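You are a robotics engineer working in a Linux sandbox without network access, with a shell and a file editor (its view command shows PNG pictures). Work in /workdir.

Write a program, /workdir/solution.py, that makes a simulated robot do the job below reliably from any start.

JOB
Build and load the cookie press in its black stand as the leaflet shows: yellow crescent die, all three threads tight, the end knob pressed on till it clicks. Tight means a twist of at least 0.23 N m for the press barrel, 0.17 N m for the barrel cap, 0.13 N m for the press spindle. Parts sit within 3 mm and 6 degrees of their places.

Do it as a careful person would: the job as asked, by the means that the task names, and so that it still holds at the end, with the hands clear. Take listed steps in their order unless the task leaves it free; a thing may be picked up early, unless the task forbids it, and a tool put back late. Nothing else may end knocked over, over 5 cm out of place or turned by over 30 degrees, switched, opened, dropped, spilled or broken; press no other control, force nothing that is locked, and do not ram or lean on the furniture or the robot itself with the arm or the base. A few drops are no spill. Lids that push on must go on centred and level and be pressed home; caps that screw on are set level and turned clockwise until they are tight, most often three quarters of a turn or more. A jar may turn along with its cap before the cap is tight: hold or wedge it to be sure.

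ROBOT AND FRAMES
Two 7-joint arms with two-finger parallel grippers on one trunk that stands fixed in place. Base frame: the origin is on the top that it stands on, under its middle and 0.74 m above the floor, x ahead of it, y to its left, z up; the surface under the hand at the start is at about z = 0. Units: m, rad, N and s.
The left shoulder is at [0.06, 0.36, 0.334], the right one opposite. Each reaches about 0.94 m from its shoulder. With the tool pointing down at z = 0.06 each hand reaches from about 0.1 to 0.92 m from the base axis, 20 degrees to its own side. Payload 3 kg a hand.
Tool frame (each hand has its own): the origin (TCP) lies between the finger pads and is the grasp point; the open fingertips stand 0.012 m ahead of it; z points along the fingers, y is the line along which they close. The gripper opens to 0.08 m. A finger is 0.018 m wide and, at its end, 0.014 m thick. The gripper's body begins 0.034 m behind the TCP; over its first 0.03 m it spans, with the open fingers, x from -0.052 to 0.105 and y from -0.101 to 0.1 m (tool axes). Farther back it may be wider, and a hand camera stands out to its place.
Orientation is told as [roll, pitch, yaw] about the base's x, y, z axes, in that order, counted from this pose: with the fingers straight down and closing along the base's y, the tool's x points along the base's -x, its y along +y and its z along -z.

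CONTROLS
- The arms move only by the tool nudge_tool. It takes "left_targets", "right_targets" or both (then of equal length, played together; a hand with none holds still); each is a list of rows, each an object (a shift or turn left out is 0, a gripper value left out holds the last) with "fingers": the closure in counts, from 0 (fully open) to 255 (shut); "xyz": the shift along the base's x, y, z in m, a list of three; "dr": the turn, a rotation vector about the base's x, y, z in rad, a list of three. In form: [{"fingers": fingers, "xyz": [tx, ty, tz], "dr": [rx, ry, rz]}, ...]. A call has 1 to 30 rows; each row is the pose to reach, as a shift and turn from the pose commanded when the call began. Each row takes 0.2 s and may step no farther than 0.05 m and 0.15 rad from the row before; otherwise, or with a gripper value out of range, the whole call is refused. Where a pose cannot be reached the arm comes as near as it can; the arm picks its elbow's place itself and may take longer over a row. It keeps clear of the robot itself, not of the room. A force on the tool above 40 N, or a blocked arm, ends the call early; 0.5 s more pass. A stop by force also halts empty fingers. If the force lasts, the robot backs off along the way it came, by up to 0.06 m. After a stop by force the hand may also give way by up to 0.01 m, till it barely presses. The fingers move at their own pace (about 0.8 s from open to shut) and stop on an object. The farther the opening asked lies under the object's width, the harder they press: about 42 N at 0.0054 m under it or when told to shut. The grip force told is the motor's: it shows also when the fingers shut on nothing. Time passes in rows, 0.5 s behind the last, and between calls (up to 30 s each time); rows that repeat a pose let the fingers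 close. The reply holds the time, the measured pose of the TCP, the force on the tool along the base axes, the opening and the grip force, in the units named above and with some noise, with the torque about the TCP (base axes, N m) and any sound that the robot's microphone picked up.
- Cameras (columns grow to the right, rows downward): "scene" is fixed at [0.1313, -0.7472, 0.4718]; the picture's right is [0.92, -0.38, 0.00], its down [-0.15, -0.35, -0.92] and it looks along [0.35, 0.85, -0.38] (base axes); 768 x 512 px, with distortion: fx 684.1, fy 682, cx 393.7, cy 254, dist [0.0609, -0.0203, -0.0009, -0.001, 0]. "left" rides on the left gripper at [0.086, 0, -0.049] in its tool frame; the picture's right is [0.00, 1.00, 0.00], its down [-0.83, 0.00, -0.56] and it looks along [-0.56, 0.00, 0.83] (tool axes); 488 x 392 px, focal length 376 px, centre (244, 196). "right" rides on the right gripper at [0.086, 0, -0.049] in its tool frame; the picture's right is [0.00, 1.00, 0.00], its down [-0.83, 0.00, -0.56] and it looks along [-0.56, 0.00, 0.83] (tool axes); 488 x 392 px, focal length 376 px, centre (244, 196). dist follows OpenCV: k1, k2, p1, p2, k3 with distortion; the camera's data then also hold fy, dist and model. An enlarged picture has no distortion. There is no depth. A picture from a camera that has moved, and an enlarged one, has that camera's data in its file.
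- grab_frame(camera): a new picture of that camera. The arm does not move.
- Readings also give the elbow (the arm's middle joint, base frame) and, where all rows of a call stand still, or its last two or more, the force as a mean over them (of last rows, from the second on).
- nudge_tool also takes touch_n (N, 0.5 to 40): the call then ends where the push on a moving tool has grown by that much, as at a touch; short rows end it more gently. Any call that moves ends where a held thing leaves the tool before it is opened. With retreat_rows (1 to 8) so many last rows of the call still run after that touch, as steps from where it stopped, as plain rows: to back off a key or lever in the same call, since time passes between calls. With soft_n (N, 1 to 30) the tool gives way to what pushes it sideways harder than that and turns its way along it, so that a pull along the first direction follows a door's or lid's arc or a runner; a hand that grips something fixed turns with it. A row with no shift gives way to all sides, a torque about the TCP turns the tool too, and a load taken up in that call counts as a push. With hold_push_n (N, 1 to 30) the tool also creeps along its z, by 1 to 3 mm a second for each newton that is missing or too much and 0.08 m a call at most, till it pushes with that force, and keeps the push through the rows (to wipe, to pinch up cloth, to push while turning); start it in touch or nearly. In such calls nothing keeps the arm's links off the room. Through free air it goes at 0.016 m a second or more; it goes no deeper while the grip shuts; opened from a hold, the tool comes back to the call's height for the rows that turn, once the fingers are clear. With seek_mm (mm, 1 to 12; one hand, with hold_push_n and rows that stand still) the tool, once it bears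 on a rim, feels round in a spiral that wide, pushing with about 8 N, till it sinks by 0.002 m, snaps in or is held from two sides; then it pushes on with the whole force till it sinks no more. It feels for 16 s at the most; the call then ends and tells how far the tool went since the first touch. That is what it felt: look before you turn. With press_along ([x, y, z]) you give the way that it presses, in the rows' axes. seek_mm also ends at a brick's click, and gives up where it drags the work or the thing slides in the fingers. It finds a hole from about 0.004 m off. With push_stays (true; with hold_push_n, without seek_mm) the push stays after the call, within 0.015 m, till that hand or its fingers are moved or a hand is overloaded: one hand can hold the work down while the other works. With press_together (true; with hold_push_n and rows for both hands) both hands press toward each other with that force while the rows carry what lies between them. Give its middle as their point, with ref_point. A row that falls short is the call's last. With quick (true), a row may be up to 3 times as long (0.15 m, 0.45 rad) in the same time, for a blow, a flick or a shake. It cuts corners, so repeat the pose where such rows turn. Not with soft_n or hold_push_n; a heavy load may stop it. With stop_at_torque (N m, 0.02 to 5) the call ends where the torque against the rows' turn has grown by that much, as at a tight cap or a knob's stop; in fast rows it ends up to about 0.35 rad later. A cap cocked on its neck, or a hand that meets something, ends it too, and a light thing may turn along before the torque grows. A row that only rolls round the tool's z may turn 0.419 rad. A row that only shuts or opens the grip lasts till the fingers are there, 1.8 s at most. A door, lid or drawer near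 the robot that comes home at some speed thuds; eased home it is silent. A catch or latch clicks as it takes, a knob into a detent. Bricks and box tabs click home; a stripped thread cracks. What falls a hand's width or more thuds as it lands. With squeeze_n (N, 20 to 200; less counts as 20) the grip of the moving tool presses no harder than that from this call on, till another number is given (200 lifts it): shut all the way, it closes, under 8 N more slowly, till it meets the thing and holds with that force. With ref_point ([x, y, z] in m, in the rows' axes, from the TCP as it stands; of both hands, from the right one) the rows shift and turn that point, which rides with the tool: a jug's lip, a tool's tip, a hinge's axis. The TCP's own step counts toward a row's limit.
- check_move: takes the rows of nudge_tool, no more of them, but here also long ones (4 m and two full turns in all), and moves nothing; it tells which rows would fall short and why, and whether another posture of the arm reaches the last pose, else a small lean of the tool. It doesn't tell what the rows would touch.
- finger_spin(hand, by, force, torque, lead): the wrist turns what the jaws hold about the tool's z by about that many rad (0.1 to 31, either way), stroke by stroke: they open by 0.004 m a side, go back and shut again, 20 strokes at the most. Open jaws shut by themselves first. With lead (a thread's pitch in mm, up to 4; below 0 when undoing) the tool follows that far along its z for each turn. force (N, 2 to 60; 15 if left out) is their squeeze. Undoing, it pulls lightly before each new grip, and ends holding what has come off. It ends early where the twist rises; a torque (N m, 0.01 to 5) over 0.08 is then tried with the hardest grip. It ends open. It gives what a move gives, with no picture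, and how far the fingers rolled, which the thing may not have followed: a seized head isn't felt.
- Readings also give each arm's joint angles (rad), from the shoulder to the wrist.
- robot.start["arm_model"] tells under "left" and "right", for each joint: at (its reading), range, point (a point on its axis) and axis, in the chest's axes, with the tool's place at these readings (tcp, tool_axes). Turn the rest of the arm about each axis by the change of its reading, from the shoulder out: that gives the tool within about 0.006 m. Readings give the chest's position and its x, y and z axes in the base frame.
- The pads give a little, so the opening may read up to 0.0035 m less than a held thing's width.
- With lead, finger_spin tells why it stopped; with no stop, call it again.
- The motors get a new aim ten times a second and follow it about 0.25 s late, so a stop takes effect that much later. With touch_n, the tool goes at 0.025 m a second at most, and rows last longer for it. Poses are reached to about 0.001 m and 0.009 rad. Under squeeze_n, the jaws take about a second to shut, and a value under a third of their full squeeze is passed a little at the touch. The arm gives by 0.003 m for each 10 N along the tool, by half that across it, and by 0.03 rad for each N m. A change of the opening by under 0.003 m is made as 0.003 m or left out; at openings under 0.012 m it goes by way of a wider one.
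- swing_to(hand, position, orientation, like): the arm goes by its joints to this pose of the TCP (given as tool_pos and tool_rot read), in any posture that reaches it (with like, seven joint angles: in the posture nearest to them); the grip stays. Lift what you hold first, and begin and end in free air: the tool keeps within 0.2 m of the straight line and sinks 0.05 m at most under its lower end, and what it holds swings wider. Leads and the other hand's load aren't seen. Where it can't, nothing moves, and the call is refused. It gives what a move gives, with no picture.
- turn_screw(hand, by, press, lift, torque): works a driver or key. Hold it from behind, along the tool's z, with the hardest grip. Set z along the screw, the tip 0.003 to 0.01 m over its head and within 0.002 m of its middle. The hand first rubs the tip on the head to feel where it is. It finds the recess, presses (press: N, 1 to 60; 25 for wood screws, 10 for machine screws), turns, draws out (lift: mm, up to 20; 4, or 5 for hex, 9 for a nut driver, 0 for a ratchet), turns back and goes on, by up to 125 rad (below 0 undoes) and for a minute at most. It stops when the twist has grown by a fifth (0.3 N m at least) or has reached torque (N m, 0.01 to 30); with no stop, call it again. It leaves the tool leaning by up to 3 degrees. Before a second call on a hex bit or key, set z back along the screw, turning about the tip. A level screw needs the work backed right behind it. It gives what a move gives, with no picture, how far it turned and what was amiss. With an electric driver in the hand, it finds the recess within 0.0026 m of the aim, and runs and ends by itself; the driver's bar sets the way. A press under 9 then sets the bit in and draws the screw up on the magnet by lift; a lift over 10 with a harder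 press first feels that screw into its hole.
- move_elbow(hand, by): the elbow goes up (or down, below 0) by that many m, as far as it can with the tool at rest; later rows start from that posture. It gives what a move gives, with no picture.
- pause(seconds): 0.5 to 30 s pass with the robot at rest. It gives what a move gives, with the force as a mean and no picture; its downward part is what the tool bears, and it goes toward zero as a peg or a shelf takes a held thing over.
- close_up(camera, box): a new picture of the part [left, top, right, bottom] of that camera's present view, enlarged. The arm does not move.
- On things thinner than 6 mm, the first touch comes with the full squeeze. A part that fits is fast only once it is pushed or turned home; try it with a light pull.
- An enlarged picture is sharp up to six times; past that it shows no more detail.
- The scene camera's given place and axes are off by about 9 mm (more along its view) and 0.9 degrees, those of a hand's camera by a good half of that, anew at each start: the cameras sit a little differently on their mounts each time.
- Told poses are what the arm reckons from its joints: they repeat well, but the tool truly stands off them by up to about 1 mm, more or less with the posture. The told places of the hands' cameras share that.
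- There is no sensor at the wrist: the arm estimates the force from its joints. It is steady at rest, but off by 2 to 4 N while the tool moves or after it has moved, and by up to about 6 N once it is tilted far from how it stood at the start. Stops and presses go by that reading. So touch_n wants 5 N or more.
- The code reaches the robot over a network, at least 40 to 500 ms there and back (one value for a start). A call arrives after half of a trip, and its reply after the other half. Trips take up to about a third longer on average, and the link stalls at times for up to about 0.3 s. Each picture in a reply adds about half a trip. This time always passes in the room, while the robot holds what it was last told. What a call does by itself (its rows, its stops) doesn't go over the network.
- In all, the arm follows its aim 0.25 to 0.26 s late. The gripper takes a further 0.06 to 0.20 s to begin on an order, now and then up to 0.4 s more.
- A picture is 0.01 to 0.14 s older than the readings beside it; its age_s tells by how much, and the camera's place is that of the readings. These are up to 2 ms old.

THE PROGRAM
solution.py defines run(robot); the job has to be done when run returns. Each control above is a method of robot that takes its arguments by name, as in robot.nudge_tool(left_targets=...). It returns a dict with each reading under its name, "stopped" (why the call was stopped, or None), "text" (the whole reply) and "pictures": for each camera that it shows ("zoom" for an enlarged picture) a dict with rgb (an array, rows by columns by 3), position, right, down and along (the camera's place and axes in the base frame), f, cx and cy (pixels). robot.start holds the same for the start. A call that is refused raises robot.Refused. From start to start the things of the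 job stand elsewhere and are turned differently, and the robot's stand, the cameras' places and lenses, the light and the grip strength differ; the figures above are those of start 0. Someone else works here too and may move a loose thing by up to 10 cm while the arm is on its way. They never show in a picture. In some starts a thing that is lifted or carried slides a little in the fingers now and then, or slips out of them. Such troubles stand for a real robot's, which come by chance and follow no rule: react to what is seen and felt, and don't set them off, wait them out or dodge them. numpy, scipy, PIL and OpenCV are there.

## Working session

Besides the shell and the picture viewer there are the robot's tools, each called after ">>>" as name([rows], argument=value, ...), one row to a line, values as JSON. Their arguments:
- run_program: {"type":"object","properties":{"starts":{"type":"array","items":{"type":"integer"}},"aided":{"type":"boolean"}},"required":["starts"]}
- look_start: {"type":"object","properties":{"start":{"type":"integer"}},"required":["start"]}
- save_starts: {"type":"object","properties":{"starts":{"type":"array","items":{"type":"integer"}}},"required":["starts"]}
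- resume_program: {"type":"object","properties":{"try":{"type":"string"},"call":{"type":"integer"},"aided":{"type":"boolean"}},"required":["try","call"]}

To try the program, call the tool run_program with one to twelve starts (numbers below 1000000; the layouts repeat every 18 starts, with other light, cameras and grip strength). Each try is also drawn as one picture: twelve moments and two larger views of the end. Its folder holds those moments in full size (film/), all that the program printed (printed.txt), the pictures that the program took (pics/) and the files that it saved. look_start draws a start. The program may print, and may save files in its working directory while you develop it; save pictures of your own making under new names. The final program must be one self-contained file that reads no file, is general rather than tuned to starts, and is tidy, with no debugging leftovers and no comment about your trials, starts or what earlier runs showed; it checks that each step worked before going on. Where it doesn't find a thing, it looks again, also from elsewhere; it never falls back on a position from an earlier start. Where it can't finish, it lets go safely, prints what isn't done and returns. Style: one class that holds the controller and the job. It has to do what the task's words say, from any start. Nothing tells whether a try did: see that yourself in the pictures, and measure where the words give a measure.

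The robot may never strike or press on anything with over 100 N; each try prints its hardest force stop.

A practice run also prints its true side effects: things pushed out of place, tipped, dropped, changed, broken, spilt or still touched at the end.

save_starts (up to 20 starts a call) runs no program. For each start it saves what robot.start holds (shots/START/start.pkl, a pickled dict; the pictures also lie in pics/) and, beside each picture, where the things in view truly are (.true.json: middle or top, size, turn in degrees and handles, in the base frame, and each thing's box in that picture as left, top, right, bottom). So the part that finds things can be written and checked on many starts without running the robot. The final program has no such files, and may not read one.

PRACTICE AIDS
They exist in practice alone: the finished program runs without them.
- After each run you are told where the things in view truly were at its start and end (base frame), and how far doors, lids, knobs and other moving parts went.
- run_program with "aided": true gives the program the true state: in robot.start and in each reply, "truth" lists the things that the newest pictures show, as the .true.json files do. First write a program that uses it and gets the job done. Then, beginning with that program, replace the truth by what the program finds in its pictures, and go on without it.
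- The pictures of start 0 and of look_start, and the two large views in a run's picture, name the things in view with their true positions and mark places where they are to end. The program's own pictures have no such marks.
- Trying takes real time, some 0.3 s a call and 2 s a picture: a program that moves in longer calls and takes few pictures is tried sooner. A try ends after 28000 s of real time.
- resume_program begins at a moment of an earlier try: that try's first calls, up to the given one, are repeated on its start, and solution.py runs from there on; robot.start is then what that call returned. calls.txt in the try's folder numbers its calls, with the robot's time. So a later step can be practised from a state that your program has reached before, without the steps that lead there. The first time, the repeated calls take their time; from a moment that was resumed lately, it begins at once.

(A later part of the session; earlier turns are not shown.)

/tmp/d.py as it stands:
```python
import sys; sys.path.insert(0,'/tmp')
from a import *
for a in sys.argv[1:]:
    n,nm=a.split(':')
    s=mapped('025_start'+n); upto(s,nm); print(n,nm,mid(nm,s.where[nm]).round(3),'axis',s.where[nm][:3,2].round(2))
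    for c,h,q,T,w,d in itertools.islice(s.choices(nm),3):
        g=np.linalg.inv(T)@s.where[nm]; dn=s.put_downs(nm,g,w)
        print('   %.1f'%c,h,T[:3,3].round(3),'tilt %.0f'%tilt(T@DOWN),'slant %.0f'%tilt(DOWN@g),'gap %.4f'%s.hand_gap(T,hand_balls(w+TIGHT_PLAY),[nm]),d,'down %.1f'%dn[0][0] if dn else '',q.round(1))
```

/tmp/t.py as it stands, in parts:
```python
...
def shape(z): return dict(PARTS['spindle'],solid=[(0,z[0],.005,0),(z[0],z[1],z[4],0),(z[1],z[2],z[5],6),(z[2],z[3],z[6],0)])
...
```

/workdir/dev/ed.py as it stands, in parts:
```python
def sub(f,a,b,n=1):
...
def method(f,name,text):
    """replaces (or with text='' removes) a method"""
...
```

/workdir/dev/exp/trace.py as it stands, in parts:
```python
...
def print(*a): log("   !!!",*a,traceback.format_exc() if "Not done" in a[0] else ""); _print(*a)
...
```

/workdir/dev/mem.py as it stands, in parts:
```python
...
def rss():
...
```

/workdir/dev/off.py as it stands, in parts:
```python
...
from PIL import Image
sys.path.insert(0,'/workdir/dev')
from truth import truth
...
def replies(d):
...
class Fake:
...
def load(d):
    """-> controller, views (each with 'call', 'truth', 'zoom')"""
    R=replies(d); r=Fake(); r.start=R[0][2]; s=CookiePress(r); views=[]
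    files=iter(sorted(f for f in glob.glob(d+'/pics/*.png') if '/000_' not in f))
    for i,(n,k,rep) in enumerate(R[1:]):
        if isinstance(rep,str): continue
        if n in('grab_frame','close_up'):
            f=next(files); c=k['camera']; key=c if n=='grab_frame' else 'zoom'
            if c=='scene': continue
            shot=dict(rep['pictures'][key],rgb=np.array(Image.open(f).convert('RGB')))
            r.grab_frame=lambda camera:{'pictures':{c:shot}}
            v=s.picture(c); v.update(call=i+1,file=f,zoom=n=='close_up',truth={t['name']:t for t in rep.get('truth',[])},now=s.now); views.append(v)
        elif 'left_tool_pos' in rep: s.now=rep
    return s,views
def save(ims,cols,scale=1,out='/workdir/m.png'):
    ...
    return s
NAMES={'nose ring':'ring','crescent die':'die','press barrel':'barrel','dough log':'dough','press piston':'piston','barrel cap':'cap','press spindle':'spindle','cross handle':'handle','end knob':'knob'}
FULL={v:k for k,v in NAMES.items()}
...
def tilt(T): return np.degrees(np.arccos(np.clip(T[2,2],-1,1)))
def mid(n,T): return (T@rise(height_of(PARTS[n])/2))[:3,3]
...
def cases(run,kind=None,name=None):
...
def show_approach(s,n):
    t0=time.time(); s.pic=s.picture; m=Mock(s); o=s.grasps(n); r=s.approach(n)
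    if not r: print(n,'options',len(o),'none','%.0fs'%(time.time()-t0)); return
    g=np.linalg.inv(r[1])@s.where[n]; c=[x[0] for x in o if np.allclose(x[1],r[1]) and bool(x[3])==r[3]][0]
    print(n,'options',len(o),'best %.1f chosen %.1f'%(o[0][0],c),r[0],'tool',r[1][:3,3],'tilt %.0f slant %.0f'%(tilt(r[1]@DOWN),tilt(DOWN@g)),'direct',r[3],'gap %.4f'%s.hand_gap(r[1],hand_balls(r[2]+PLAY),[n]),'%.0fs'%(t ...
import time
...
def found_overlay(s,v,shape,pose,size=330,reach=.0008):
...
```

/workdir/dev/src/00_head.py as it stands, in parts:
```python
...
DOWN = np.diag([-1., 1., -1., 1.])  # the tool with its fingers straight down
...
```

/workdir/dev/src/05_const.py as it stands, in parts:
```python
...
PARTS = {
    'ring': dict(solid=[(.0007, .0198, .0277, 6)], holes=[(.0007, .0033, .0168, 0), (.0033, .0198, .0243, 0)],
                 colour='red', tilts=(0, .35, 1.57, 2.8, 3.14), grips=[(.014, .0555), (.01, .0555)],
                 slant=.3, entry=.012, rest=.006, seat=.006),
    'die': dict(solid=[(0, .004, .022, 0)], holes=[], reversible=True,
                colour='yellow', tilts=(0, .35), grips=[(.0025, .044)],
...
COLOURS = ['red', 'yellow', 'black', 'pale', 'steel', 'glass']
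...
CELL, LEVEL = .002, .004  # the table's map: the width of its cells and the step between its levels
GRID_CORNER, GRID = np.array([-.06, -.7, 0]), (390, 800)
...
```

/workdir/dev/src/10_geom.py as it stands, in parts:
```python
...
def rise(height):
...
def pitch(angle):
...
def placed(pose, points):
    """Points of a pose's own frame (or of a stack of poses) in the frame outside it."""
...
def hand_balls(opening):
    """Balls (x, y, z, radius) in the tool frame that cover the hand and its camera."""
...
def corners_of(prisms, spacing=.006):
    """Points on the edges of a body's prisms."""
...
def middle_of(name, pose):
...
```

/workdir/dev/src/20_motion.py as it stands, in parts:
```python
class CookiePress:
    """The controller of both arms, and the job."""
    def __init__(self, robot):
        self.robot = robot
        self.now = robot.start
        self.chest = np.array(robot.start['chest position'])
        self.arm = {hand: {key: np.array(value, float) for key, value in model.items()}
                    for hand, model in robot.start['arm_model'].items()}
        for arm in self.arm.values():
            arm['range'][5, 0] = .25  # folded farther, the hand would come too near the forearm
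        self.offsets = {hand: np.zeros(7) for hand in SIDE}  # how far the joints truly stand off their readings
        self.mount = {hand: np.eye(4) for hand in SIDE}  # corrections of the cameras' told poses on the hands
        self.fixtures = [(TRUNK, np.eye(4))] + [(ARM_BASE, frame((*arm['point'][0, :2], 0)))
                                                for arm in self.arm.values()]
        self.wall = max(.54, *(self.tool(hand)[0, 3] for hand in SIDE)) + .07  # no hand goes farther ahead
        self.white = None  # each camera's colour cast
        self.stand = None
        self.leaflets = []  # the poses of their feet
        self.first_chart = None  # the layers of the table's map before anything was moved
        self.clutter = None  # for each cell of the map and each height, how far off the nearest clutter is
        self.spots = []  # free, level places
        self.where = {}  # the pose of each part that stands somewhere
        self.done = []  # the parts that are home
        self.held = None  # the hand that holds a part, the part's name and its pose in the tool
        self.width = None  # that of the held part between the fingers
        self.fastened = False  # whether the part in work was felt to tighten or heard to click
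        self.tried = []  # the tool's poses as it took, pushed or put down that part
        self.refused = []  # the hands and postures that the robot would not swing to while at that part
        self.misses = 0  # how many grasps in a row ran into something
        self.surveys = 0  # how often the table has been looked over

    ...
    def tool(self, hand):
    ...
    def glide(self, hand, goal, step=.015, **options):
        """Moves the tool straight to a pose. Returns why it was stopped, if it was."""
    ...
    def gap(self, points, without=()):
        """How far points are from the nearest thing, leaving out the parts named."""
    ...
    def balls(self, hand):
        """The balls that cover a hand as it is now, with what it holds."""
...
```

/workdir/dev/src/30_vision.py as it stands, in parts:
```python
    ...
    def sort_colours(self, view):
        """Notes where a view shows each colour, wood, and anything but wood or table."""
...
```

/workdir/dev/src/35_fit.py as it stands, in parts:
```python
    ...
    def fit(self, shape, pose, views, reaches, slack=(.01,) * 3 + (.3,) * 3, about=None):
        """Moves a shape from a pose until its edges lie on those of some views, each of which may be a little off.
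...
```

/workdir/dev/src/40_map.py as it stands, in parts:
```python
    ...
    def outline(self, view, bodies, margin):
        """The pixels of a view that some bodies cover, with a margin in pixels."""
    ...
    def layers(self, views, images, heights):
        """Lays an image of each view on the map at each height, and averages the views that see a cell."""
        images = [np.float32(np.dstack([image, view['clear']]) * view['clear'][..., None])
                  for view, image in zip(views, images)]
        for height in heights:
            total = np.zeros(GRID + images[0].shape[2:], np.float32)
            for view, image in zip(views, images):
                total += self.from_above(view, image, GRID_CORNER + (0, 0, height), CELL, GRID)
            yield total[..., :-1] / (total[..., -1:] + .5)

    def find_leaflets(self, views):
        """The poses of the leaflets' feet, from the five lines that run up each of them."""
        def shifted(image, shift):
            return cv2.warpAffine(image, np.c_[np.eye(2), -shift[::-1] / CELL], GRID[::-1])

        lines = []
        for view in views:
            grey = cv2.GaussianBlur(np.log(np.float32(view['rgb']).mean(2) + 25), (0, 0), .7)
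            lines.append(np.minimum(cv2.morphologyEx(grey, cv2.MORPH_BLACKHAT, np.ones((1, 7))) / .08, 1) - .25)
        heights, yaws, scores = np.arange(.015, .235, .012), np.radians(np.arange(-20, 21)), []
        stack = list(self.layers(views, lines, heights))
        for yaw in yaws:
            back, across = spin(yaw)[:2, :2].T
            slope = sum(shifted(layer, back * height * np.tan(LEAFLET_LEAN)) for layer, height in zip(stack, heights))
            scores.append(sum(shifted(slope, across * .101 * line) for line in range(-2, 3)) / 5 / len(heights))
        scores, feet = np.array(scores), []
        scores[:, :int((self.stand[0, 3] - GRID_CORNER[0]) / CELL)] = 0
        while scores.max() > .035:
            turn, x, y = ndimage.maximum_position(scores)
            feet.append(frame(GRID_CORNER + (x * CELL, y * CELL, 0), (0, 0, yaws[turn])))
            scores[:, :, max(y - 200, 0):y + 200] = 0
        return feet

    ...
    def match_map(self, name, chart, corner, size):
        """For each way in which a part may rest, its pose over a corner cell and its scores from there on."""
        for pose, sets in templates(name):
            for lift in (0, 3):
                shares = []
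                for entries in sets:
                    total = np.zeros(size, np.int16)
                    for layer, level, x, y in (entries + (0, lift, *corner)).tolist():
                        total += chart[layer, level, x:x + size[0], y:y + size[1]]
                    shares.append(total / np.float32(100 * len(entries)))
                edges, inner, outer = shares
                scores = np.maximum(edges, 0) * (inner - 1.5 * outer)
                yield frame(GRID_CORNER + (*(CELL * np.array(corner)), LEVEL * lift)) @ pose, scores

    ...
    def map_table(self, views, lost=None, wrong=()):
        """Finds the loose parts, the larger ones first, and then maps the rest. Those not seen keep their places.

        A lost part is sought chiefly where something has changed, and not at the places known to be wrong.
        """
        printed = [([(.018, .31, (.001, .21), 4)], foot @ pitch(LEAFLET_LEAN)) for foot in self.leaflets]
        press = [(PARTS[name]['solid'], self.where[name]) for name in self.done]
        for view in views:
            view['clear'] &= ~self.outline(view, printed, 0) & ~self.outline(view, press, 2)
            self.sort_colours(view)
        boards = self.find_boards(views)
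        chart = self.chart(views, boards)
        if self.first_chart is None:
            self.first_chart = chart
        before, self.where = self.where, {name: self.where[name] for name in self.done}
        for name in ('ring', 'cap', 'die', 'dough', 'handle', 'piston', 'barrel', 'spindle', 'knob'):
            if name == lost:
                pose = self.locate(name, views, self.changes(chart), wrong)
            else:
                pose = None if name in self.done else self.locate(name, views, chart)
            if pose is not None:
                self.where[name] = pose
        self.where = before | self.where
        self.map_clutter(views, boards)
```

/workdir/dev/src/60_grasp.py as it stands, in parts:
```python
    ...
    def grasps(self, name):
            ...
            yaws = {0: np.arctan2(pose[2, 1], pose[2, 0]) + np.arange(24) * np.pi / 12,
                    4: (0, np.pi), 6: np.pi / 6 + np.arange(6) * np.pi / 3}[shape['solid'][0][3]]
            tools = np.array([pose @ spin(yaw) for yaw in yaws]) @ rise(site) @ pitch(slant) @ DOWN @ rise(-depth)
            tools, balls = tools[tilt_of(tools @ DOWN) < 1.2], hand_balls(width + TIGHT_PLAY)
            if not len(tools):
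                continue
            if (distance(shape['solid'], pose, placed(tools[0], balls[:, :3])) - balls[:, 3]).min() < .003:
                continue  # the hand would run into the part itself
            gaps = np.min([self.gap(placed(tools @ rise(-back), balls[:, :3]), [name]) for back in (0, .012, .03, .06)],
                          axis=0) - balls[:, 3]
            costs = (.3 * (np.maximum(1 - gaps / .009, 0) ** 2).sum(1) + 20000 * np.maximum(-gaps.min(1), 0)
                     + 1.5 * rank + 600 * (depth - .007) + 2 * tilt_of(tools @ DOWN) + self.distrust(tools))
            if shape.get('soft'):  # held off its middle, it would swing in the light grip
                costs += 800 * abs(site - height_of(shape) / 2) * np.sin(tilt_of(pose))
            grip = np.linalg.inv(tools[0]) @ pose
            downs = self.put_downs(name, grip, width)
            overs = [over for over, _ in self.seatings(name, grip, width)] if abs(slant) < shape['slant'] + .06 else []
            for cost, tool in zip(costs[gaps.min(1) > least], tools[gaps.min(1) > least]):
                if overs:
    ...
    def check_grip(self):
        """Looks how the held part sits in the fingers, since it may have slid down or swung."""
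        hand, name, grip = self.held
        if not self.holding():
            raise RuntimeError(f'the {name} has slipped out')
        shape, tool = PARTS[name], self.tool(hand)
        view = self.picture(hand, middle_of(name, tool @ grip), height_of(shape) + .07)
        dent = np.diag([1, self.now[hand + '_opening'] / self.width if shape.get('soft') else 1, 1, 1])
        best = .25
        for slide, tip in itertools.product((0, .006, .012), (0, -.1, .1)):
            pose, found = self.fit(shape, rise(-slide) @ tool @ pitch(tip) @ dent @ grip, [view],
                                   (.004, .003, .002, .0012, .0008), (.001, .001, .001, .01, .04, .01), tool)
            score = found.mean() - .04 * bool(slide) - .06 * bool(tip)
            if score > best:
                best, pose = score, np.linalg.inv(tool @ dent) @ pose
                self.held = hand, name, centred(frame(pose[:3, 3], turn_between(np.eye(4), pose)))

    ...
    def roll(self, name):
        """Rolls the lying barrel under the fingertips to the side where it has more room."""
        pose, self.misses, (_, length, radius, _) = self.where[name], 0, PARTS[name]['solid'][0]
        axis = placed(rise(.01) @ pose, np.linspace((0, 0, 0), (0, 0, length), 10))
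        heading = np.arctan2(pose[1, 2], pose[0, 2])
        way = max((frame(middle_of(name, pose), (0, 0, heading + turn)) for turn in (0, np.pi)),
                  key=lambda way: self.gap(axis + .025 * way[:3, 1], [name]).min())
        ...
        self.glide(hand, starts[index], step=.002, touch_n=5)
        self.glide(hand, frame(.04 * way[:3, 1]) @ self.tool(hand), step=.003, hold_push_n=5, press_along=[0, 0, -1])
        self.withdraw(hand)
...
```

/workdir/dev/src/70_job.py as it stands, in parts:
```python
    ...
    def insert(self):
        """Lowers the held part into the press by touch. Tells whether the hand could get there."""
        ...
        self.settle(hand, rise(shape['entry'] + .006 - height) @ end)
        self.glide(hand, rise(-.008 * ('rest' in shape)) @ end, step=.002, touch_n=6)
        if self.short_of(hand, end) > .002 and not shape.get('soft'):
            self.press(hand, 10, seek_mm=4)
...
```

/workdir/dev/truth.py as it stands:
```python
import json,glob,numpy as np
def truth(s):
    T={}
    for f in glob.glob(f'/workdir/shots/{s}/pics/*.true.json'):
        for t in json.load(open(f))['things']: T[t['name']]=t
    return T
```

View /workdir/m.png

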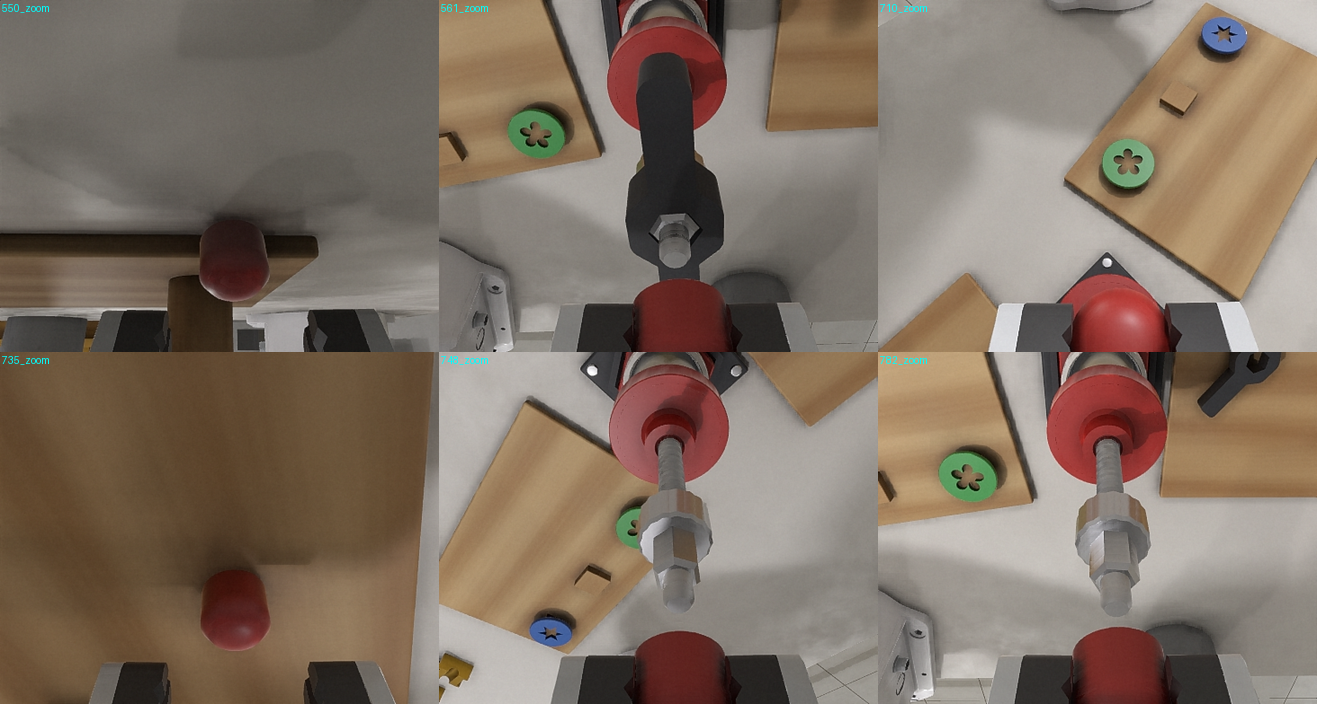

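```bash
cd /workdir; cat > dev/gripstat.py <<'EOF'
import sys; sys.path.insert(0,'/workdir/dev')
from off import *
import collections
rows=collections.defaultdict(list)
for d in sorted(glob.glob('/workdir/runs/*/cases.pkl')):
    run=d.split('/')[-2]
    if run<sys.argv[1]: continue
    R=replies(os.path.dirname(d)); f=open(d,'rb'); r=Fake(); r.start=R[0][2]
    if 'arm_model' not in r.start: continue
    while True:
        try: c=pickle.load(f)
        except EOFError: break
        if c['kind']!='grip' or not c['truth']: continue
        s=CookiePress(r); s.__dict__.update(c['state']); s.now=[x[2] for x in R[:c['call']+1] if not isinstance(x[2],str) and 'left_tool_pos' in x[2]][-1]
        h,n,g=s.held; P=s.tool(h)@g
        if np.hypot(*(P-s.stand)[:2,3])>.03: continue
        T={t['name']:t for t in R[c['call']][2].get('truth',[])}
        if FULL[n] not in T: continue
        A={}
        for x in R[:c['call']+1]:
            if not isinstance(x[2],str): A.update({t['name']:t for t in x[2].get('truth',[])})
        st=[t for k,t in A.items() if 'stand' in k and 'press' in k or k=='press stand']
        t=T[FULL[n]]; e=(mid(n,P)-t['centre'])*1000; e0=(mid(n,s.tool(h)@c['before'][2])-t['centre'])*1000
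        se=(s.stand[:2,3]-st[0]['centre'][:2])*1000 if st else 0
        seek=[x[2]['text'] for x in R[c['call']:c['call']+6] if 'seek_mm' in x[1]]
        rows[n].append((np.hypot(*(e[:2]-se)),e[2],t['tilt'],np.hypot(*(e0[:2]-se)),bool(seek)))
        if n=='knob' or seek: print(run,c['call'],n,h,'err',(e[:2]-se).round(1),'z %.1f'%e[2],'before',(e0[:2]-se).round(1),'tilt true',t['tilt'],'belief %.0f'%tilt(P),'slant %.0f'%tilt(s.tool(h)@DOWN),'SEEK' if seek else '', (np.array(A['press spindle']['centre'][:2])-st[0]['centre'][:2]).round(4) if n=='knob' else '',A['press spindle']['tilt'] if n=='knob' else '')
for n,v in rows.items():
    v=np.array(v,float); print(n,len(v),'xy mean %.1f max %.1f | z mean %.1f max %.1f | tilt max %.0f | before %.1f %.1f | seeks %d'%(v[:,0].mean(),v[:,0].max(),v[:,1].mean(),abs(v[:,1]).max(),np.minimum(v[:,2],180-v[:,2]).max(),v[:,3].mean(),v[:,3].max(),v[:,4].sum()))
EOF
python3 dev/gripstat.py 027
```

```text
027_start14 436 handle left err [-1.1 -0. ] z -0.2 before [-0.8 -0. ] tilt true 0 belief 0 slant 0 SEEK  
027_start14 480 handle left err [ 0.  -0.3] z 0.4 before [ 0.3 -0. ] tilt true 0 belief 1 slant 0 SEEK  
027_start14 526 handle left err [-0.3  0.2] z -0.1 before [-0.2  0.3] tilt true 0 belief 0 slant 0 SEEK  
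027_start14 567 handle left err [-0.1 -0.8] z -0.3 before [-0.2 -0.7] tilt true 0 belief 0 slant 20 SEEK  
027_start14 610 handle left err [-0.6  0.7] z -0.2 before [-0.5  0.7] tilt true 0 belief 0 slant 20 SEEK  Traceback (most recent call last):
  File "/workdir/dev/gripstat.py", line 27, in <module>
    if n=='knob' or seek: print(run,c['call'],n,h,'err',(e[:2]-se).round(1),'z %.1f'%e[2],'before',(e0[:2]-se).round(1),'tilt true',t['tilt'],'belief %.0f'%tilt(P),'slant %.0f'%tilt(s.tool(h)@DOWN),'SEEK' if seek else '', (np.array(A['press spindle']['centre'][:2])-st[0]['centre'][:2]).round(4) if n=='knob' else '',A['press spindle']['tilt'] if n=='knob' else '')
                                                                                                                                                                                                                                                                          ~~^^^
IndexError: list index out of range
```

```bash
cd /workdir; python3 - <<'EOF'
import sys; sys.path.insert(0,'dev')
from off import *
R=replies('runs/034_start42'); A={}
for x in R:
    if not isinstance(x[2],str): A.update({t['name']:t for t in x[2].get('truth',[])})
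print(list(A)); print(A['press spindle'])
EOF
```

```text
['nose ring', 'crescent die', 'dough log', 'press piston', 'cross handle', 'press barrel', 'barrel cap', 'press spindle', 'end knob', 'cookie press leaflet', 'spindle board', 'thumb nut', 'die board', 'flower die', 'upper bearing block', 'middle bearing block', 'lower bearing block', 'star die', 'dough chute', 'dough roller leaflet']
{'name': 'press spindle', 'centre': [0.33, -0.02, 0.16], 'size': [0.023, 0.023, 0.11], 'yaw': -172.0, 'tilt': 0, 'foot_top_z': [0.105, 0.214]}
```

```bash
cd /workdir; sed -i "s/st=\[t for k,t in A.items() if .*/st=[A['nose ring']] if n!='ring' else []/" dev/gripstat.py; python3 dev/gripstat.py 027 | grep -v 027_start14.*handle
```

```text
027_start14 657 knob left err [ 2.  -0.4] z -2.6 before [1.  0.2] tilt true 3 belief 6 slant 0  [0. 0.] 0
027_start16 344 barrel right err [-0.1  0.5] z 8.3 before [-0.7  0.3] tilt true 1 belief 1 slant 0 SEEK  
027_start16 663 knob right err [-0.5 -0.3] z -1.0 before [-0.6 -0.2] tilt true 1 belief 1 slant 70 SEEK [0. 0.] 0
027_start6 92 ring right err [ 0.  -0.6] z 0.2 before [-0.1 -0.5] tilt true 3 belief 1 slant 0 SEEK  
027_start6 541 knob left err [0.4 0.6] z -0.1 before [0.4 0.8] tilt true 0 belief 0 slant 10  [0. 0.] 0
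027_start9 93 ring right err [0.3 0.3] z -1.5 before [-0.2  0.6] tilt true 0 belief 1 slant 0 SEEK  
027_start9 412 piston left err [ 0.6 -0. ] z -0.4 before [ 0.7 -0.2] tilt true 1 belief 0 slant 0 SEEK  
027_start9 631 knob left err [0.3 0.1] z -1.5 before [0.4 0.2] tilt true 1 belief 0 slant 1  [0. 0.] 0
028_start18 93 ring right err [1.3 1. ] z 7.5 before [1.1 0.7] tilt true 1 belief 1 slant 0 SEEK  
028_start19 93 ring right err [ 0.6 -0.8] z -0.4 before [ 0.7 -0.9] tilt true 0 belief 1 slant 0 SEEK  
028_start19 255 barrel left err [ 0.2 -1.2] z 17.2 before [-0.1 -0.9] tilt true 1 belief 0 slant 1 SEEK  
028_start19 683 knob right err [-0.5 -0.7] z 1.5 before [-0.5 -0.7] tilt true 1 belief 0 slant 60 SEEK [0. 0.] 0
028_start19 725 knob left err [ 0.7 -0.7] z -0.4 before [ 0.  -0.7] tilt true 0 belief 6 slant 0  [0. 0.] 0
028_start21 98 ring left err [ 0.8 -0.3] z 1.7 before [ 0.4 -0.2] tilt true 0 belief 0 slant 0 SEEK  
028_start21 450 knob left err [-0.9 -0.2] z -1.3 before [-0.9 -0.2] tilt true 3 belief 0 slant 10 SEEK [0. 0.] 0
028_start26 494 knob left err [-1.2  0.2] z -0.8 before [-1.2  0.1] tilt true 0 belief 0 slant 0  [0. 0.] 0
028_start28 553 knob left err [-1.2  0.5] z -0.5 before [-1.   0.6] tilt true 2 belief 1 slant 60  [0. 0.] 0
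028_start31 93 ring right err [ 0.8 -1.3] z -0.5 before [ 0.7 -1.6] tilt true 0 belief 1 slant 0 SEEK  
028_start31 806 knob left err [ 0.  -0.4] z -1.2 before [-0.1 -0.2] tilt true 1 belief 0 slant 0  [0. 0.] 0
028_start34 617 knob right err [-0.2 -0.2] z -1.0 before [-0.1 -0. ] tilt true 1 belief 1 slant 80  [0. 0.] 0
028_start35 362 barrel right err [-0.4 -0.8] z -0.5 before [-0.6 -0.6] tilt true 0 belief 0 slant 0 SEEK  
028_start35 591 knob left err [ 1.2 -0.3] z -0.2 before [0.5 0.2] tilt true 0 belief 6 slant 0 SEEK [0. 0.] 0
029_start20 277 barrel right err [ 1.3 -0.5] z -0.6 before [ 0.5 -0.3] tilt true 0 belief 1 slant 0 SEEK  
029_start20 512 knob left err [-0.9 -0.1] z -1.2 before [-0.7 -0.1] tilt true 0 belief 0 slant 10  [0. 0.] 0
029_start22 414 knob left err [-0.4 -0.8] z -0.9 before [0.1 0.1] tilt true 0 belief 6 slant 10  [0. 0.] 0
029_start23 95 ring right err [-0.2 -0.1] z 0.0 before [-0.1  0.1] tilt true 0 belief 1 slant 0 SEEK  
029_start23 462 knob right err [-0.2 -0.2] z -13.1 before [-0.2 -0.1] tilt true 1 belief 0 slant 10  [0. 0.] 0
029_start25 92 ring right err [ 0.3 -0.2] z -0.8 before [ 0.1 -0.4] tilt true 1 belief 0 slant 0 SEEK  
029_start25 497 knob left err [ 0.3 -0.8] z -1.4 before [0.7 0. ] tilt true 0 belief 6 slant 10  [0. 0.] 0
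029_start30 599 knob left err [-0.   0.2] z -0.5 before [0.  0.1] tilt true 0 belief 0 slant 0  [0. 0.] 0
029_start33 582 knob left err [ 0.7 -0.9] z -1.0 before [ 0.1 -0.5] tilt true 0 belief 5 slant 0  [0. 0.] 0
029_start52 93 ring right err [-0.9 -0.4] z -0.1 before [-1.  -0.6] tilt true 0 belief 1 slant 0 SEEK  
029_start52 517 knob right err [-0.8 -0.1] z -0.6 before [-0.7 -0.1] tilt true 1 belief 1 slant 80  [0. 0.] 0
030_start29 95 ring right err [0.8 1.5] z 0.6 before [0.8 1.5] tilt true 0 belief 0 slant 1 SEEK  
030_start29 663 spindle left err [-0.5 -0.4] z -1.1 before [-0.1 -0.4] tilt true 0 belief 1 slant 0 SEEK  
030_start29 700 handle left err [ 0.5 -0.9] z -0.1 before [ 0.2 -0.8] tilt true 0 belief 0 slant 0 SEEK  
030_start29 775 knob right err [ 3.1 -0.1] z -9.2 before [ 3.1 -0.1] tilt true 2 belief 0 slant 70  [0. 0.] 0
030_start32 89 ring right err [-0.6 -0.1] z -1.0 before [-0.8 -0.4] tilt true 2 belief 1 slant 0 SEEK  
030_start32 668 spindle left err [-0.9 -0.2] z -1.2 before [-0.4 -0.3] tilt true 0 belief 1 slant 0 SEEK  
030_start32 711 handle left err [0.1 0. ] z 0.0 before [0.1 0. ] tilt true 0 belief 0 slant 0 SEEK  
030_start32 755 knob left err [ 0.3 -0. ] z -0.4 before [-0.   0.2] tilt true 4 belief 0 slant 0  [0. 0.] 0
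030_start34 96 ring right err [-0.4 -0.2] z -0.5 before [-0.4 -0.2] tilt true 0 belief 1 slant 0 SEEK  
030_start34 154 ring right err [-0.6  0.3] z -0.6 before [-0.7  0.3] tilt true 0 belief 1 slant 0 SEEK  
031_start36 93 ring right err [-0.4 -0.2] z -0.4 before [-0.5 -0.5] tilt true 1 belief 1 slant 0 SEEK  
031_start36 642 knob left err [ 0.5 -0.4] z -1.0 before [ 0.9 -0.4] tilt true 1 belief 6 slant 0  [0. 0.] 0
031_start38 92 ring right err [-0.1 -0.4] z -0.3 before [-0.2 -0.2] tilt true 0 belief 0 slant 0 SEEK  
031_start38 596 knob left err [-0.9 -0.2] z -13.5 before [-1.  -0.1] tilt true 0 belief 0 slant 10  [0. 0.] 0
031_start41 95 ring right err [0.  0.1] z 0.3 before [-0.1 -0.2] tilt true 0 belief 1 slant 0 SEEK  
031_start41 558 spindle left err [-3.8  0.1] z -5.7 before [-0.3 -1.3] tilt true 1 belief 7 slant 50 SEEK  
032_start41 158 knob right err [-0.2 -0.9] z 0.0 before [ 0.2 -1. ] tilt true 1 belief 0 slant 70  [0. 0.] 0
034_start37 89 ring right err [ 0.5 -0.2] z -1.2 before [ 0.7 -0.4] tilt true 0 belief 1 slant 0 SEEK  
034_start42 95 ring right err [ 0.1 -0.5] z 0.7 before [-0.3  0.2] tilt true 2 belief 1 slant 0 SEEK  
034_start42 503 knob left err [-0.9  0.6] z -12.2 before [-1.1  0.9] tilt true 0 belief 0 slant 20  [0. 0.] 0
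034_start43 94 ring right err [-0.5 -1.1] z -0.7 before [-0.7 -1.4] tilt true 0 belief 0 slant 0 SEEK  
034_start43 514 knob left err [ 0.6 -0.9] z -0.9 before [ 1.  -0.2] tilt true 0 belief 6 slant 10  [0. 0.] 0
034_start45 623 knob left err [0.7 0.2] z -0.4 before [0.8 0.1] tilt true 0 belief 0 slant 0  [0. 0.] 0
034_start46 477 knob left err [-0.3 -0.7] z -0.5 before [-0.2 -0.8] tilt true 2 belief 1 slant 50  [0. 0.] 0
034_start47 611 knob right err [-0.2 -0.3] z -0.4 before [-0.2 -0.3] tilt true 2 belief 0 slant 70  [0. 0.] 0
034_start49 548 knob left err [-0.4  0.6] z -1.5 before [-0.4  0.6] tilt true 7 belief 1 slant 1  [0. 0.] 0
034_start50 797 knob left err [-1.5 -0.2] z -1.2 before [-0.5 -0.7] tilt true 2 belief 6 slant 10 SEEK [0. 0.] 0
ring 37 xy mean 0.7 max 1.7 | z mean 0.0 max 7.5 | tilt max 3 | before 0.7 1.7 | seeks 19
die 33 xy mean 0.8 max 2.2 | z mean -0.2 max 1.5 | tilt max 1 | before 0.8 2.0 | seeks 0
barrel 33 xy mean 0.9 max 1.9 | z mean 0.4 max 17.2 | tilt max 1 | before 0.9 2.0 | seeks 4
dough 32 xy mean 0.6 max 1.6 | z mean -0.6 max 1.6 | tilt max 1 | before 0.6 1.5 | seeks 0
piston 31 xy mean 0.5 max 1.2 | z mean -0.8 max 1.7 | tilt max 2 | before 0.6 1.1 | seeks 1
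cap 31 xy mean 0.7 max 1.6 | z mean -0.4 max 1.2 | tilt max 1 | before 0.7 1.5 | seeks 0
spindle 32 xy mean 0.9 max 3.8 | z mean -1.0 max 5.7 | tilt max 1 | before 0.6 1.7 | seeks 3
handle 35 xy mean 0.9 max 1.4 | z mean 0.1 max 0.8 | tilt max 2 | before 0.9 1.4 | seeks 7
knob 31 xy mean 0.9 max 3.1 | z mean -2.2 max 13.5 | tilt max 7 | before 0.8 3.1 | seeks 5
```

```bash
cd /workdir; cat > dev/griphyp.py <<'EOF'
import sys; sys.path.insert(0,'/workdir/dev')
from off import *
ims=[]
names=sys.argv[1].split(',')
for run in sys.argv[2:]:
    for c in cases(run,'grip'):
        n=c['name']
        if n not in names and names!=['all']: continue
        s=c['s']; v=c['views'][0]; s.now=v['now']; hand,_,grip=c['before']; shape=PARTS[n]; tool=s.tool(hand); out=[]; s.sort_colours(v)
        for slide,tip in itertools.product((0,.006,.012),(0,-.1,.1)):
            pose,found=s.fit(shape,rise(-slide)@tool@pitch(tip)@grip,[v],(.004,.003,.002,.0012,.0008),(.001,.001,.001,.01,.04,.01),tool)
            m=s.outline(v,[(shape['solid'],pose)],0)&v['clear']; col=v['colours'][m,min(COLOURS.index(shape['colour']),4)].mean()
            out.append((found.mean(),len(found),col,pose))
        k=1+np.argmax([o[0] for o in out[1:]])
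        e=(mid(n,tool@grip)-c['truth']['centre'])*1000 if c['truth'] else np.zeros(3)
        if names!=['all'] or out[k][0]-out[0][0]>.02 or abs(e).max()>2.5: print(run,c['call'],n,'err',e.round(1),'| base %.2f n%d c%.2f | best other #%d %.2f n%d c%.2f'%(*out[0][:3],k,*out[k][:3]))
        if names!=['all']: ims+=[found_overlay(s,v,shape,out[j][3],220) for j in (0,k)]
if ims: save(ims,6)
EOF
python3 dev/griphyp.py all $(cd runs; ls -d 034*) 2>&1 | tail -30;  python3 dev/griphyp.py knob $(cd runs; ls -d 034*) 2>&1 | tail -30
```

```text
034_start37 130 die err [-0.4 -0.2 -0.3] | base 0.59 n44 c0.92 | best other #1 0.67 n45 c0.93
034_start42 139 die err [-0.4 -0.4 -0.5] | base 0.59 n44 c0.93 | best other #2 0.69 n44 c0.93
034_start42 184 barrel err [-0.1  0.3 -0.3] | base 0.37 n193 c0.95 | best other #3 0.40 n165 c0.97
034_start42 317 dough err [-0.2  0.2 -0.5] | base 0.54 n50 c0.97 | best other #4 0.63 n67 c0.99
034_start42 503 knob err [-0.2  1.  -0.4] | base 0.00 n1 c0.91 | best other #8 0.43 n43 c0.52
034_start43 228 dough err [10.  -6.  -5.3] | base 0.41 n71 c0.75 | best other #1 0.69 n41 c0.74
034_start43 302 dough err [ 0.2 -0.1 -1.1] | base 0.52 n63 c0.97 | best other #4 0.66 n68 c1.00
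034_start43 514 knob err [ 0.4 -0.  -0.8] | base 0.57 n27 c1.00 | best other #1 0.67 n27 c1.00
034_start45 168 barrel err [-0.7 -0.6  0.9] | base 0.20 n280 c0.59 | best other #1 0.25 n300 c0.59
034_start45 394 dough err [ 0.1 -0.6 -0.9] | base 0.63 n61 c0.98 | best other #4 0.67 n67 c0.99
034_start45 623 knob err [ 0.5 -0.5 -0.5] | base 0.62 n25 c0.95 | best other #2 0.68 n26 c0.95
034_start46 260 dough err [-0.1 -0.2 -0.5] | base 0.59 n61 c0.98 | best other #4 0.65 n67 c0.99
034_start47 177 barrel err [-0.7  0.   1.3] | base 0.40 n150 c0.19 | best other #2 0.49 n144 c0.19
034_start47 204 barrel err [-0.2 -0.1  0.1] | base 0.41 n90 c0.03 | best other #2 0.45 n80 c0.03
034_start47 353 dough err [-0.1  0.2 -0.7] | base 0.54 n44 c0.95 | best other #2 0.65 n73 c0.94
034_start47 387 dough err [ 0.1  0.5 -0.6] | base 0.49 n51 c0.97 | best other #4 0.65 n68 c0.99
034_start47 580 knob err [-0.4 -0.1 -1.1] | base 0.52 n22 c0.99 | best other #1 0.60 n22 c1.00
034_start49 321 dough err [-0.1 -0.6 -0.9] | base 0.51 n50 c0.96 | best other #4 0.62 n66 c0.98
034_start49 548 knob err [-0.6  0.8 -1.6] | base 0.41 n37 c0.95 | best other #1 0.44 n35 c0.95
034_start50 797 knob err [-0.  -0.7 -2. ] | base 0.43 n32 c0.90 | best other #1 0.54 n28 c0.88
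034_start42 503 knob err [-0.2  1.  -0.4] | base 0.00 n1 c0.91 | best other #8 0.43 n43 c0.52
034_start43 514 knob err [ 0.4 -0.  -0.8] | base 0.57 n27 c1.00 | best other #1 0.67 n27 c1.00
034_start45 623 knob err [ 0.5 -0.5 -0.5] | base 0.62 n25 c0.95 | best other #2 0.68 n26 c0.95
034_start46 477 knob err [-0.2 -0.4  0.2] | base 0.96 n70 c0.81 | best other #2 0.62 n77 c0.79
034_start47 580 knob err [-0.4 -0.1 -1.1] | base 0.52 n22 c0.99 | best other #1 0.60 n22 c1.00
034_start47 611 knob err [-0.6  0.  -0.5] | base 0.81 n81 c0.98 | best other #2 0.70 n81 c0.95
034_start49 548 knob err [-0.6  0.8 -1.6] | base 0.41 n37 c0.95 | best other #1 0.44 n35 c0.95
034_start50 797 knob err [-0.  -0.7 -2. ] | base 0.43 n32 c0.90 | best other #1 0.54 n28 c0.88
```

View /workdir/m.png

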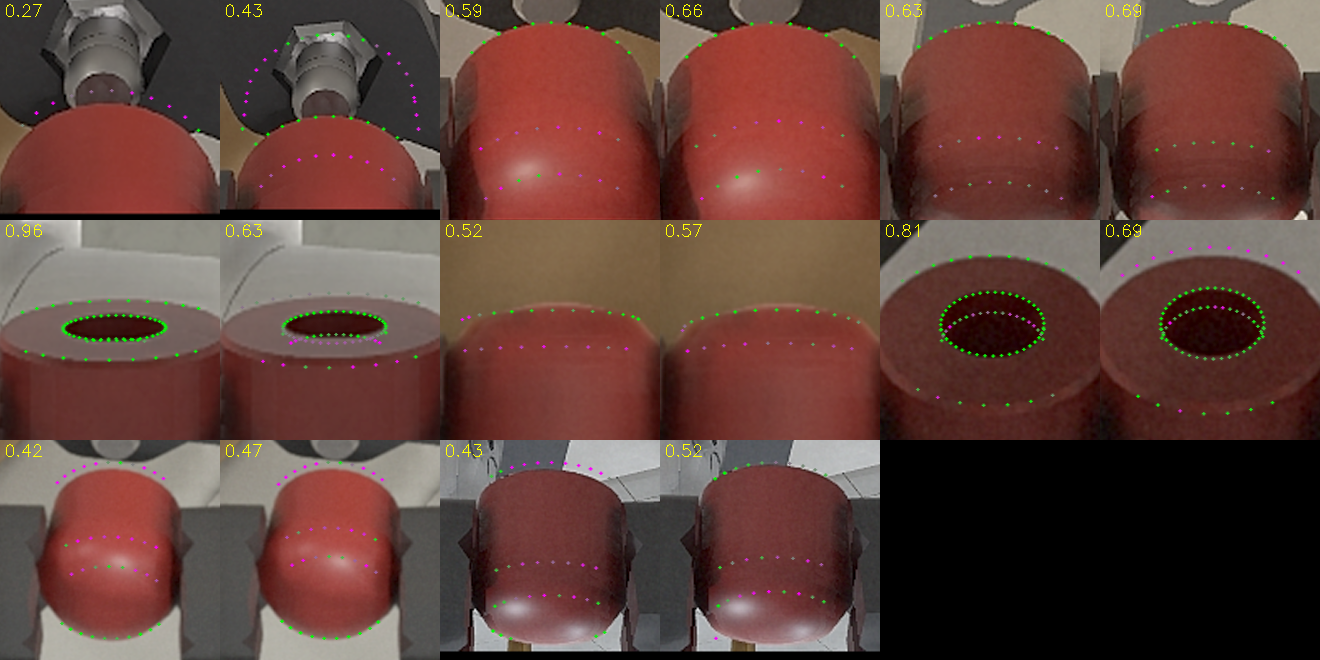

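```bash
cd /workdir; python3 - <<'EOF'
import sys; sys.path.insert(0,'dev')
from off import *
import collections
cnt=collections.Counter()
for d in sorted(glob.glob('/workdir/runs/*/cases.pkl')):
    run=d.split('/')[-2]
    if run<'028': continue
    R=replies(os.path.dirname(d)); f=open(d,'rb'); r=Fake(); r.start=R[0][2]
    if 'arm_model' not in r.start: continue
    while True:
        try: c=pickle.load(f)
        except EOFError: break
        if c['kind']!='grip': continue
        n=c['name']; g=[(i,x) for i,x in enumerate(R[c['call']:c['call']+6],c['call']) if x[1].get('touch_n')==6]
        if not g or 'rest' not in PARTS[n]: continue
        i,x=g[0]; cnt[n,bool(x[2]['stopped'])]+=1
        if not x[2]['stopped']: print(run,i,n)
        if n=='knob':
            p=[y for y in R[i:i+5] if y[1].get('hold_push_n')==28]; h=c['before'][0]
            if p: print('   knob z touch %.4f after press %.4f'%(x[2][h+'_tool_pos'][2],p[0][2][h+'_tool_pos'][2]),'snap' in p[0][2]['text'],['snap' in y[2]['text'] or 'click' in y[2]['text'] for y in R[i:i+2]],p[0][2]['stopped'])
print(cnt)
EOF
```

```text
   knob z touch 0.2231 after press 0.2214 True [False, False] None
028_start21 378 spindle
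   knob z touch 0.2280 after press 0.2183 True [False, False] None
   knob z touch 0.2224 after press 0.2170 True [False, False] None
   knob z touch 0.2216 after press 0.2190 True [False, False] None
   knob z touch 0.2215 after press 0.2168 True [False, False] None
   knob z touch 0.2161 after press 0.2150 True [False, False] None
   knob z touch 0.2306 after press 0.2215 True [False, False] None
   knob z touch 0.2222 after press 0.2191 True [False, False] None
   knob z touch 0.2274 after press 0.2249 True [False, False] None
029_start23 464 knob
   knob z touch 0.2264 after press 0.2191 True [False, False] None
   knob z touch 0.2220 after press 0.2188 True [False, False] None
   knob z touch 0.2225 after press 0.2218 True [False, False] None
   knob z touch 0.2224 after press 0.2197 True [False, False] None
   knob z touch 0.2160 after press 0.2150 True [False, False] None
   knob z touch 0.2209 after press 0.2175 True [False, False] stopped in row 9 (left hand): the force on the tool passed its limit at 45 N (the readings are from after the stop); the commanded pose is now the measured one
031_start38 598 knob
   knob z touch 0.2266 after press 0.2200 True [False, False] None
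   knob z touch 0.2220 after press 0.2168 True [False, False] None
033_start40 54 handle
034_start42 505 knob
   knob z touch 0.2260 after press 0.2192 True [False, False] None
   knob z touch 0.2221 after press 0.2183 True [False, False] None
   knob z touch 0.2219 after press 0.2212 True [False, False] None
   knob z touch 0.2209 after press 0.2199 True [False, False] None
   knob z touch 0.2175 after press 0.2169 False [True, False] None
   knob z touch 0.2218 after press 0.2200 True [False, False] None
   knob z touch 0.2288 after press 0.2173 True [False, False] None
Counter({('ring', True): 33, ('barrel', True): 28, ('cap', True): 27, ('spindle', True): 27, ('handle', True): 26, ('knob', True): 24, ('knob', False): 3, ('spindle', False): 1, ('handle', False): 1})
```

```bash
cd /workdir; python3 - <<'EOF'
import sys; sys.path.insert(0,'dev')
from ed import *
# memory
sub('40_map.py','''        images = [np.float32(np.dstack([image, view['clear']]) * view['clear'][..., None])
                  for view, image in zip(views, images)]
''','''        images = [np.float32(np.dstack([image, view['clear']])) * view['clear'][..., None]
                  for view, image in zip(views, images)]
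''')
sub('40_map.py','''        heights, yaws, scores = np.arange(.015, .235, .012), np.radians(np.arange(-20, 21)), []
        stack = list(self.layers(views, lines, heights))
        for yaw in yaws:
''','''        heights, yaws, feet = np.arange(.015, .235, .012), np.radians(np.arange(-20, 21)), []
        stack, scores = list(self.layers(views, lines, heights)), np.empty((len(yaws), *GRID), np.float32)
        for turn, yaw in enumerate(yaws):
''')
sub('40_map.py','''            scores.append(sum(shifted(slope, across * .101 * line) for line in range(-2, 3)) / 5 / len(heights))
        scores, feet = np.array(scores), []
''','''            scores[turn] = sum(shifted(slope, across * .101 * line) for line in range(-2, 3)) / 5 / len(heights)
''')
sub('40_map.py','turn, x, y = ndimage.maximum_position(scores)','turn, x, y = np.unravel_index(scores.argmax(), scores.shape)')
method('40_map.py','chart','''
    def features(self, view):
        """An image of a view's edges (two numbers for their direction on the map), its colours and its things."""
        contrast = cv2.GaussianBlur(np.nan_to_num(view['contrast']), (0, 0), 1.1)
        right, down = view['camera'][0, :2] + 1j * view['camera'][1, :2]
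        slopes = cv2.Sobel(contrast, -1, 1, 0) * right + cv2.Sobel(contrast, -1, 0, 1) * down
        squares = (slopes / (contrast[..., :1] + 40) / 8) ** 2
        edges = squares.sum(2) / (np.abs(squares).sum(2) + .012 ** 2)
        return np.dstack([edges.real, edges.imag, view['colours'], view['things']])

    def chart(self, views, boards):
        """The map's layers at each level: edges that face four ways, the colours, and things of any kind."""
        heights = np.arange(0, .136, LEVEL)
        chart = np.empty((len(COLOURS) + 5, len(heights), *GRID), np.int8)
        for level, layer in enumerate(self.layers(views, map(self.features, views), heights)):
            glass = np.where(boards, layer[..., -3], layer[..., -2])  # pale over wood, cool over the table
            edges, colours, things = layer[..., :2], layer[..., 2:-1], layer[..., -1]
            chart[:, level] = np.moveaxis(np.int8(100 * np.dstack([edges, -edges, colours, glass, things])), 2, 0)
        return chart
''')
sub('40_map.py','total += chart[layer, level, x:x + size[0], y:y + size[1]]','total += chart[layer][level, x:x + size[0], y:y + size[1]]')
method('40_map.py','changes','''
    def note_background(self, chart):
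        """Keeps the edges and things of a map, but for those round the parts."""
        cells = GRID_CORNER[:2] + CELL * np.moveaxis(np.indices(GRID), 0, 2)
        self.background = chart[[0, 1, 2, 3, -1]]
        for name, pose in self.where.items():
            middle, corners = middle_of(name, pose)[:2], placed(pose, corners_of(PARTS[name]['solid']))[:, :2]
            radius = np.linalg.norm(corners - middle, axis=1).max() + .004
            self.background[..., np.linalg.norm(cells - middle, axis=2) < radius] = 0

    def changes(self, chart):
        """The map's layers, with the edges and things of the background toned down."""
        edges = [np.int8(np.clip(now - np.float32(.8) * old, -100, 100)) for now, old in zip(chart[:4], self.background)]
        return [*edges, *chart[4:-1], np.maximum(chart[-1] - self.background[-1], 0)]
''')
sub('40_map.py','''        if self.first_chart is None:
            self.first_chart = chart
''','')
sub('40_map.py','''        self.where = before | self.where
''','''        if self.background is None:
            self.note_background(chart)
        self.where = before | self.where
        del chart  # it is large
''')
sub('20_motion.py',"self.first_chart = None  # the layers of the table's map before anything was moved","self.background = None  # what the table's first map shows besides the parts")
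# grip check
sub('60_grasp.py','''        best = .25
''','''        best = .35
''')
sub('60_grasp.py','score = found.mean() - .04 * bool(slide) - .06 * bool(tip)','score = found.mean() - .14 * (bool(slide) + bool(tip))  # it takes clear signs that it has moved')
# closing sweep
sub('60_grasp.py','''            gaps = np.min([self.gap(placed(tools @ rise(-back), balls[:, :3]), [name]) for back in (0, .012, .03, .06)],
                          axis=0) - balls[:, 3]
''','''            sweep = [hand_balls(width)] + [balls - (0, 0, back, 0) for back in (0, .012, .03, .06)]
            gaps = np.min([self.gap(placed(tools, stage[:, :3]), [name]) for stage in sweep], axis=0) - balls[:, 3]
''')
sub('70_job.py','''        self.glide(hand, rise(-.008 * ('rest' in shape)) @ end, step=.002, touch_n=6)
''','''        if not self.glide(hand, rise(-.008 * ('rest' in shape)) @ end, step=.002, touch_n=6) and 'rest' in shape:
            raise RuntimeError(f'the {name} came to rest on nothing')
''')
EOF
grep -n first_chart dev/*.py dev/exp/*.py dev/src/*.py; python3 dev/mem.py 034_start42
```

```text
dev/lost.py:18:            s.where={}; t0=time.time(); s.map_table(S); first=s.first_chart; T={}
dev/lost.py:23:        s.first_chart=first; s.where.pop(c['name'],None); yield call,c,s,S
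dev/exp/resume.py:14:    s.clutter=np.full((*GRID,len(TOPS)),.4,np.float32); s.first_chart=np.zeros((11,34,*GRID),np.int8)
base (124, 124)
25 views (392, 488, 3) (201, 201)
find_stand (204, 204) 0.1s
fit_arms (207, 207) 3.2s
balance (169, 177) 0.0s
leaflets (163, 271) 2.4s
map (310, 436) 26.1s
map2 (339, 514) 20.5s
grasps (339, 339) 1.2s
pushes (339, 339) 0.8s
best_fit (339, 339) 6.3s
```

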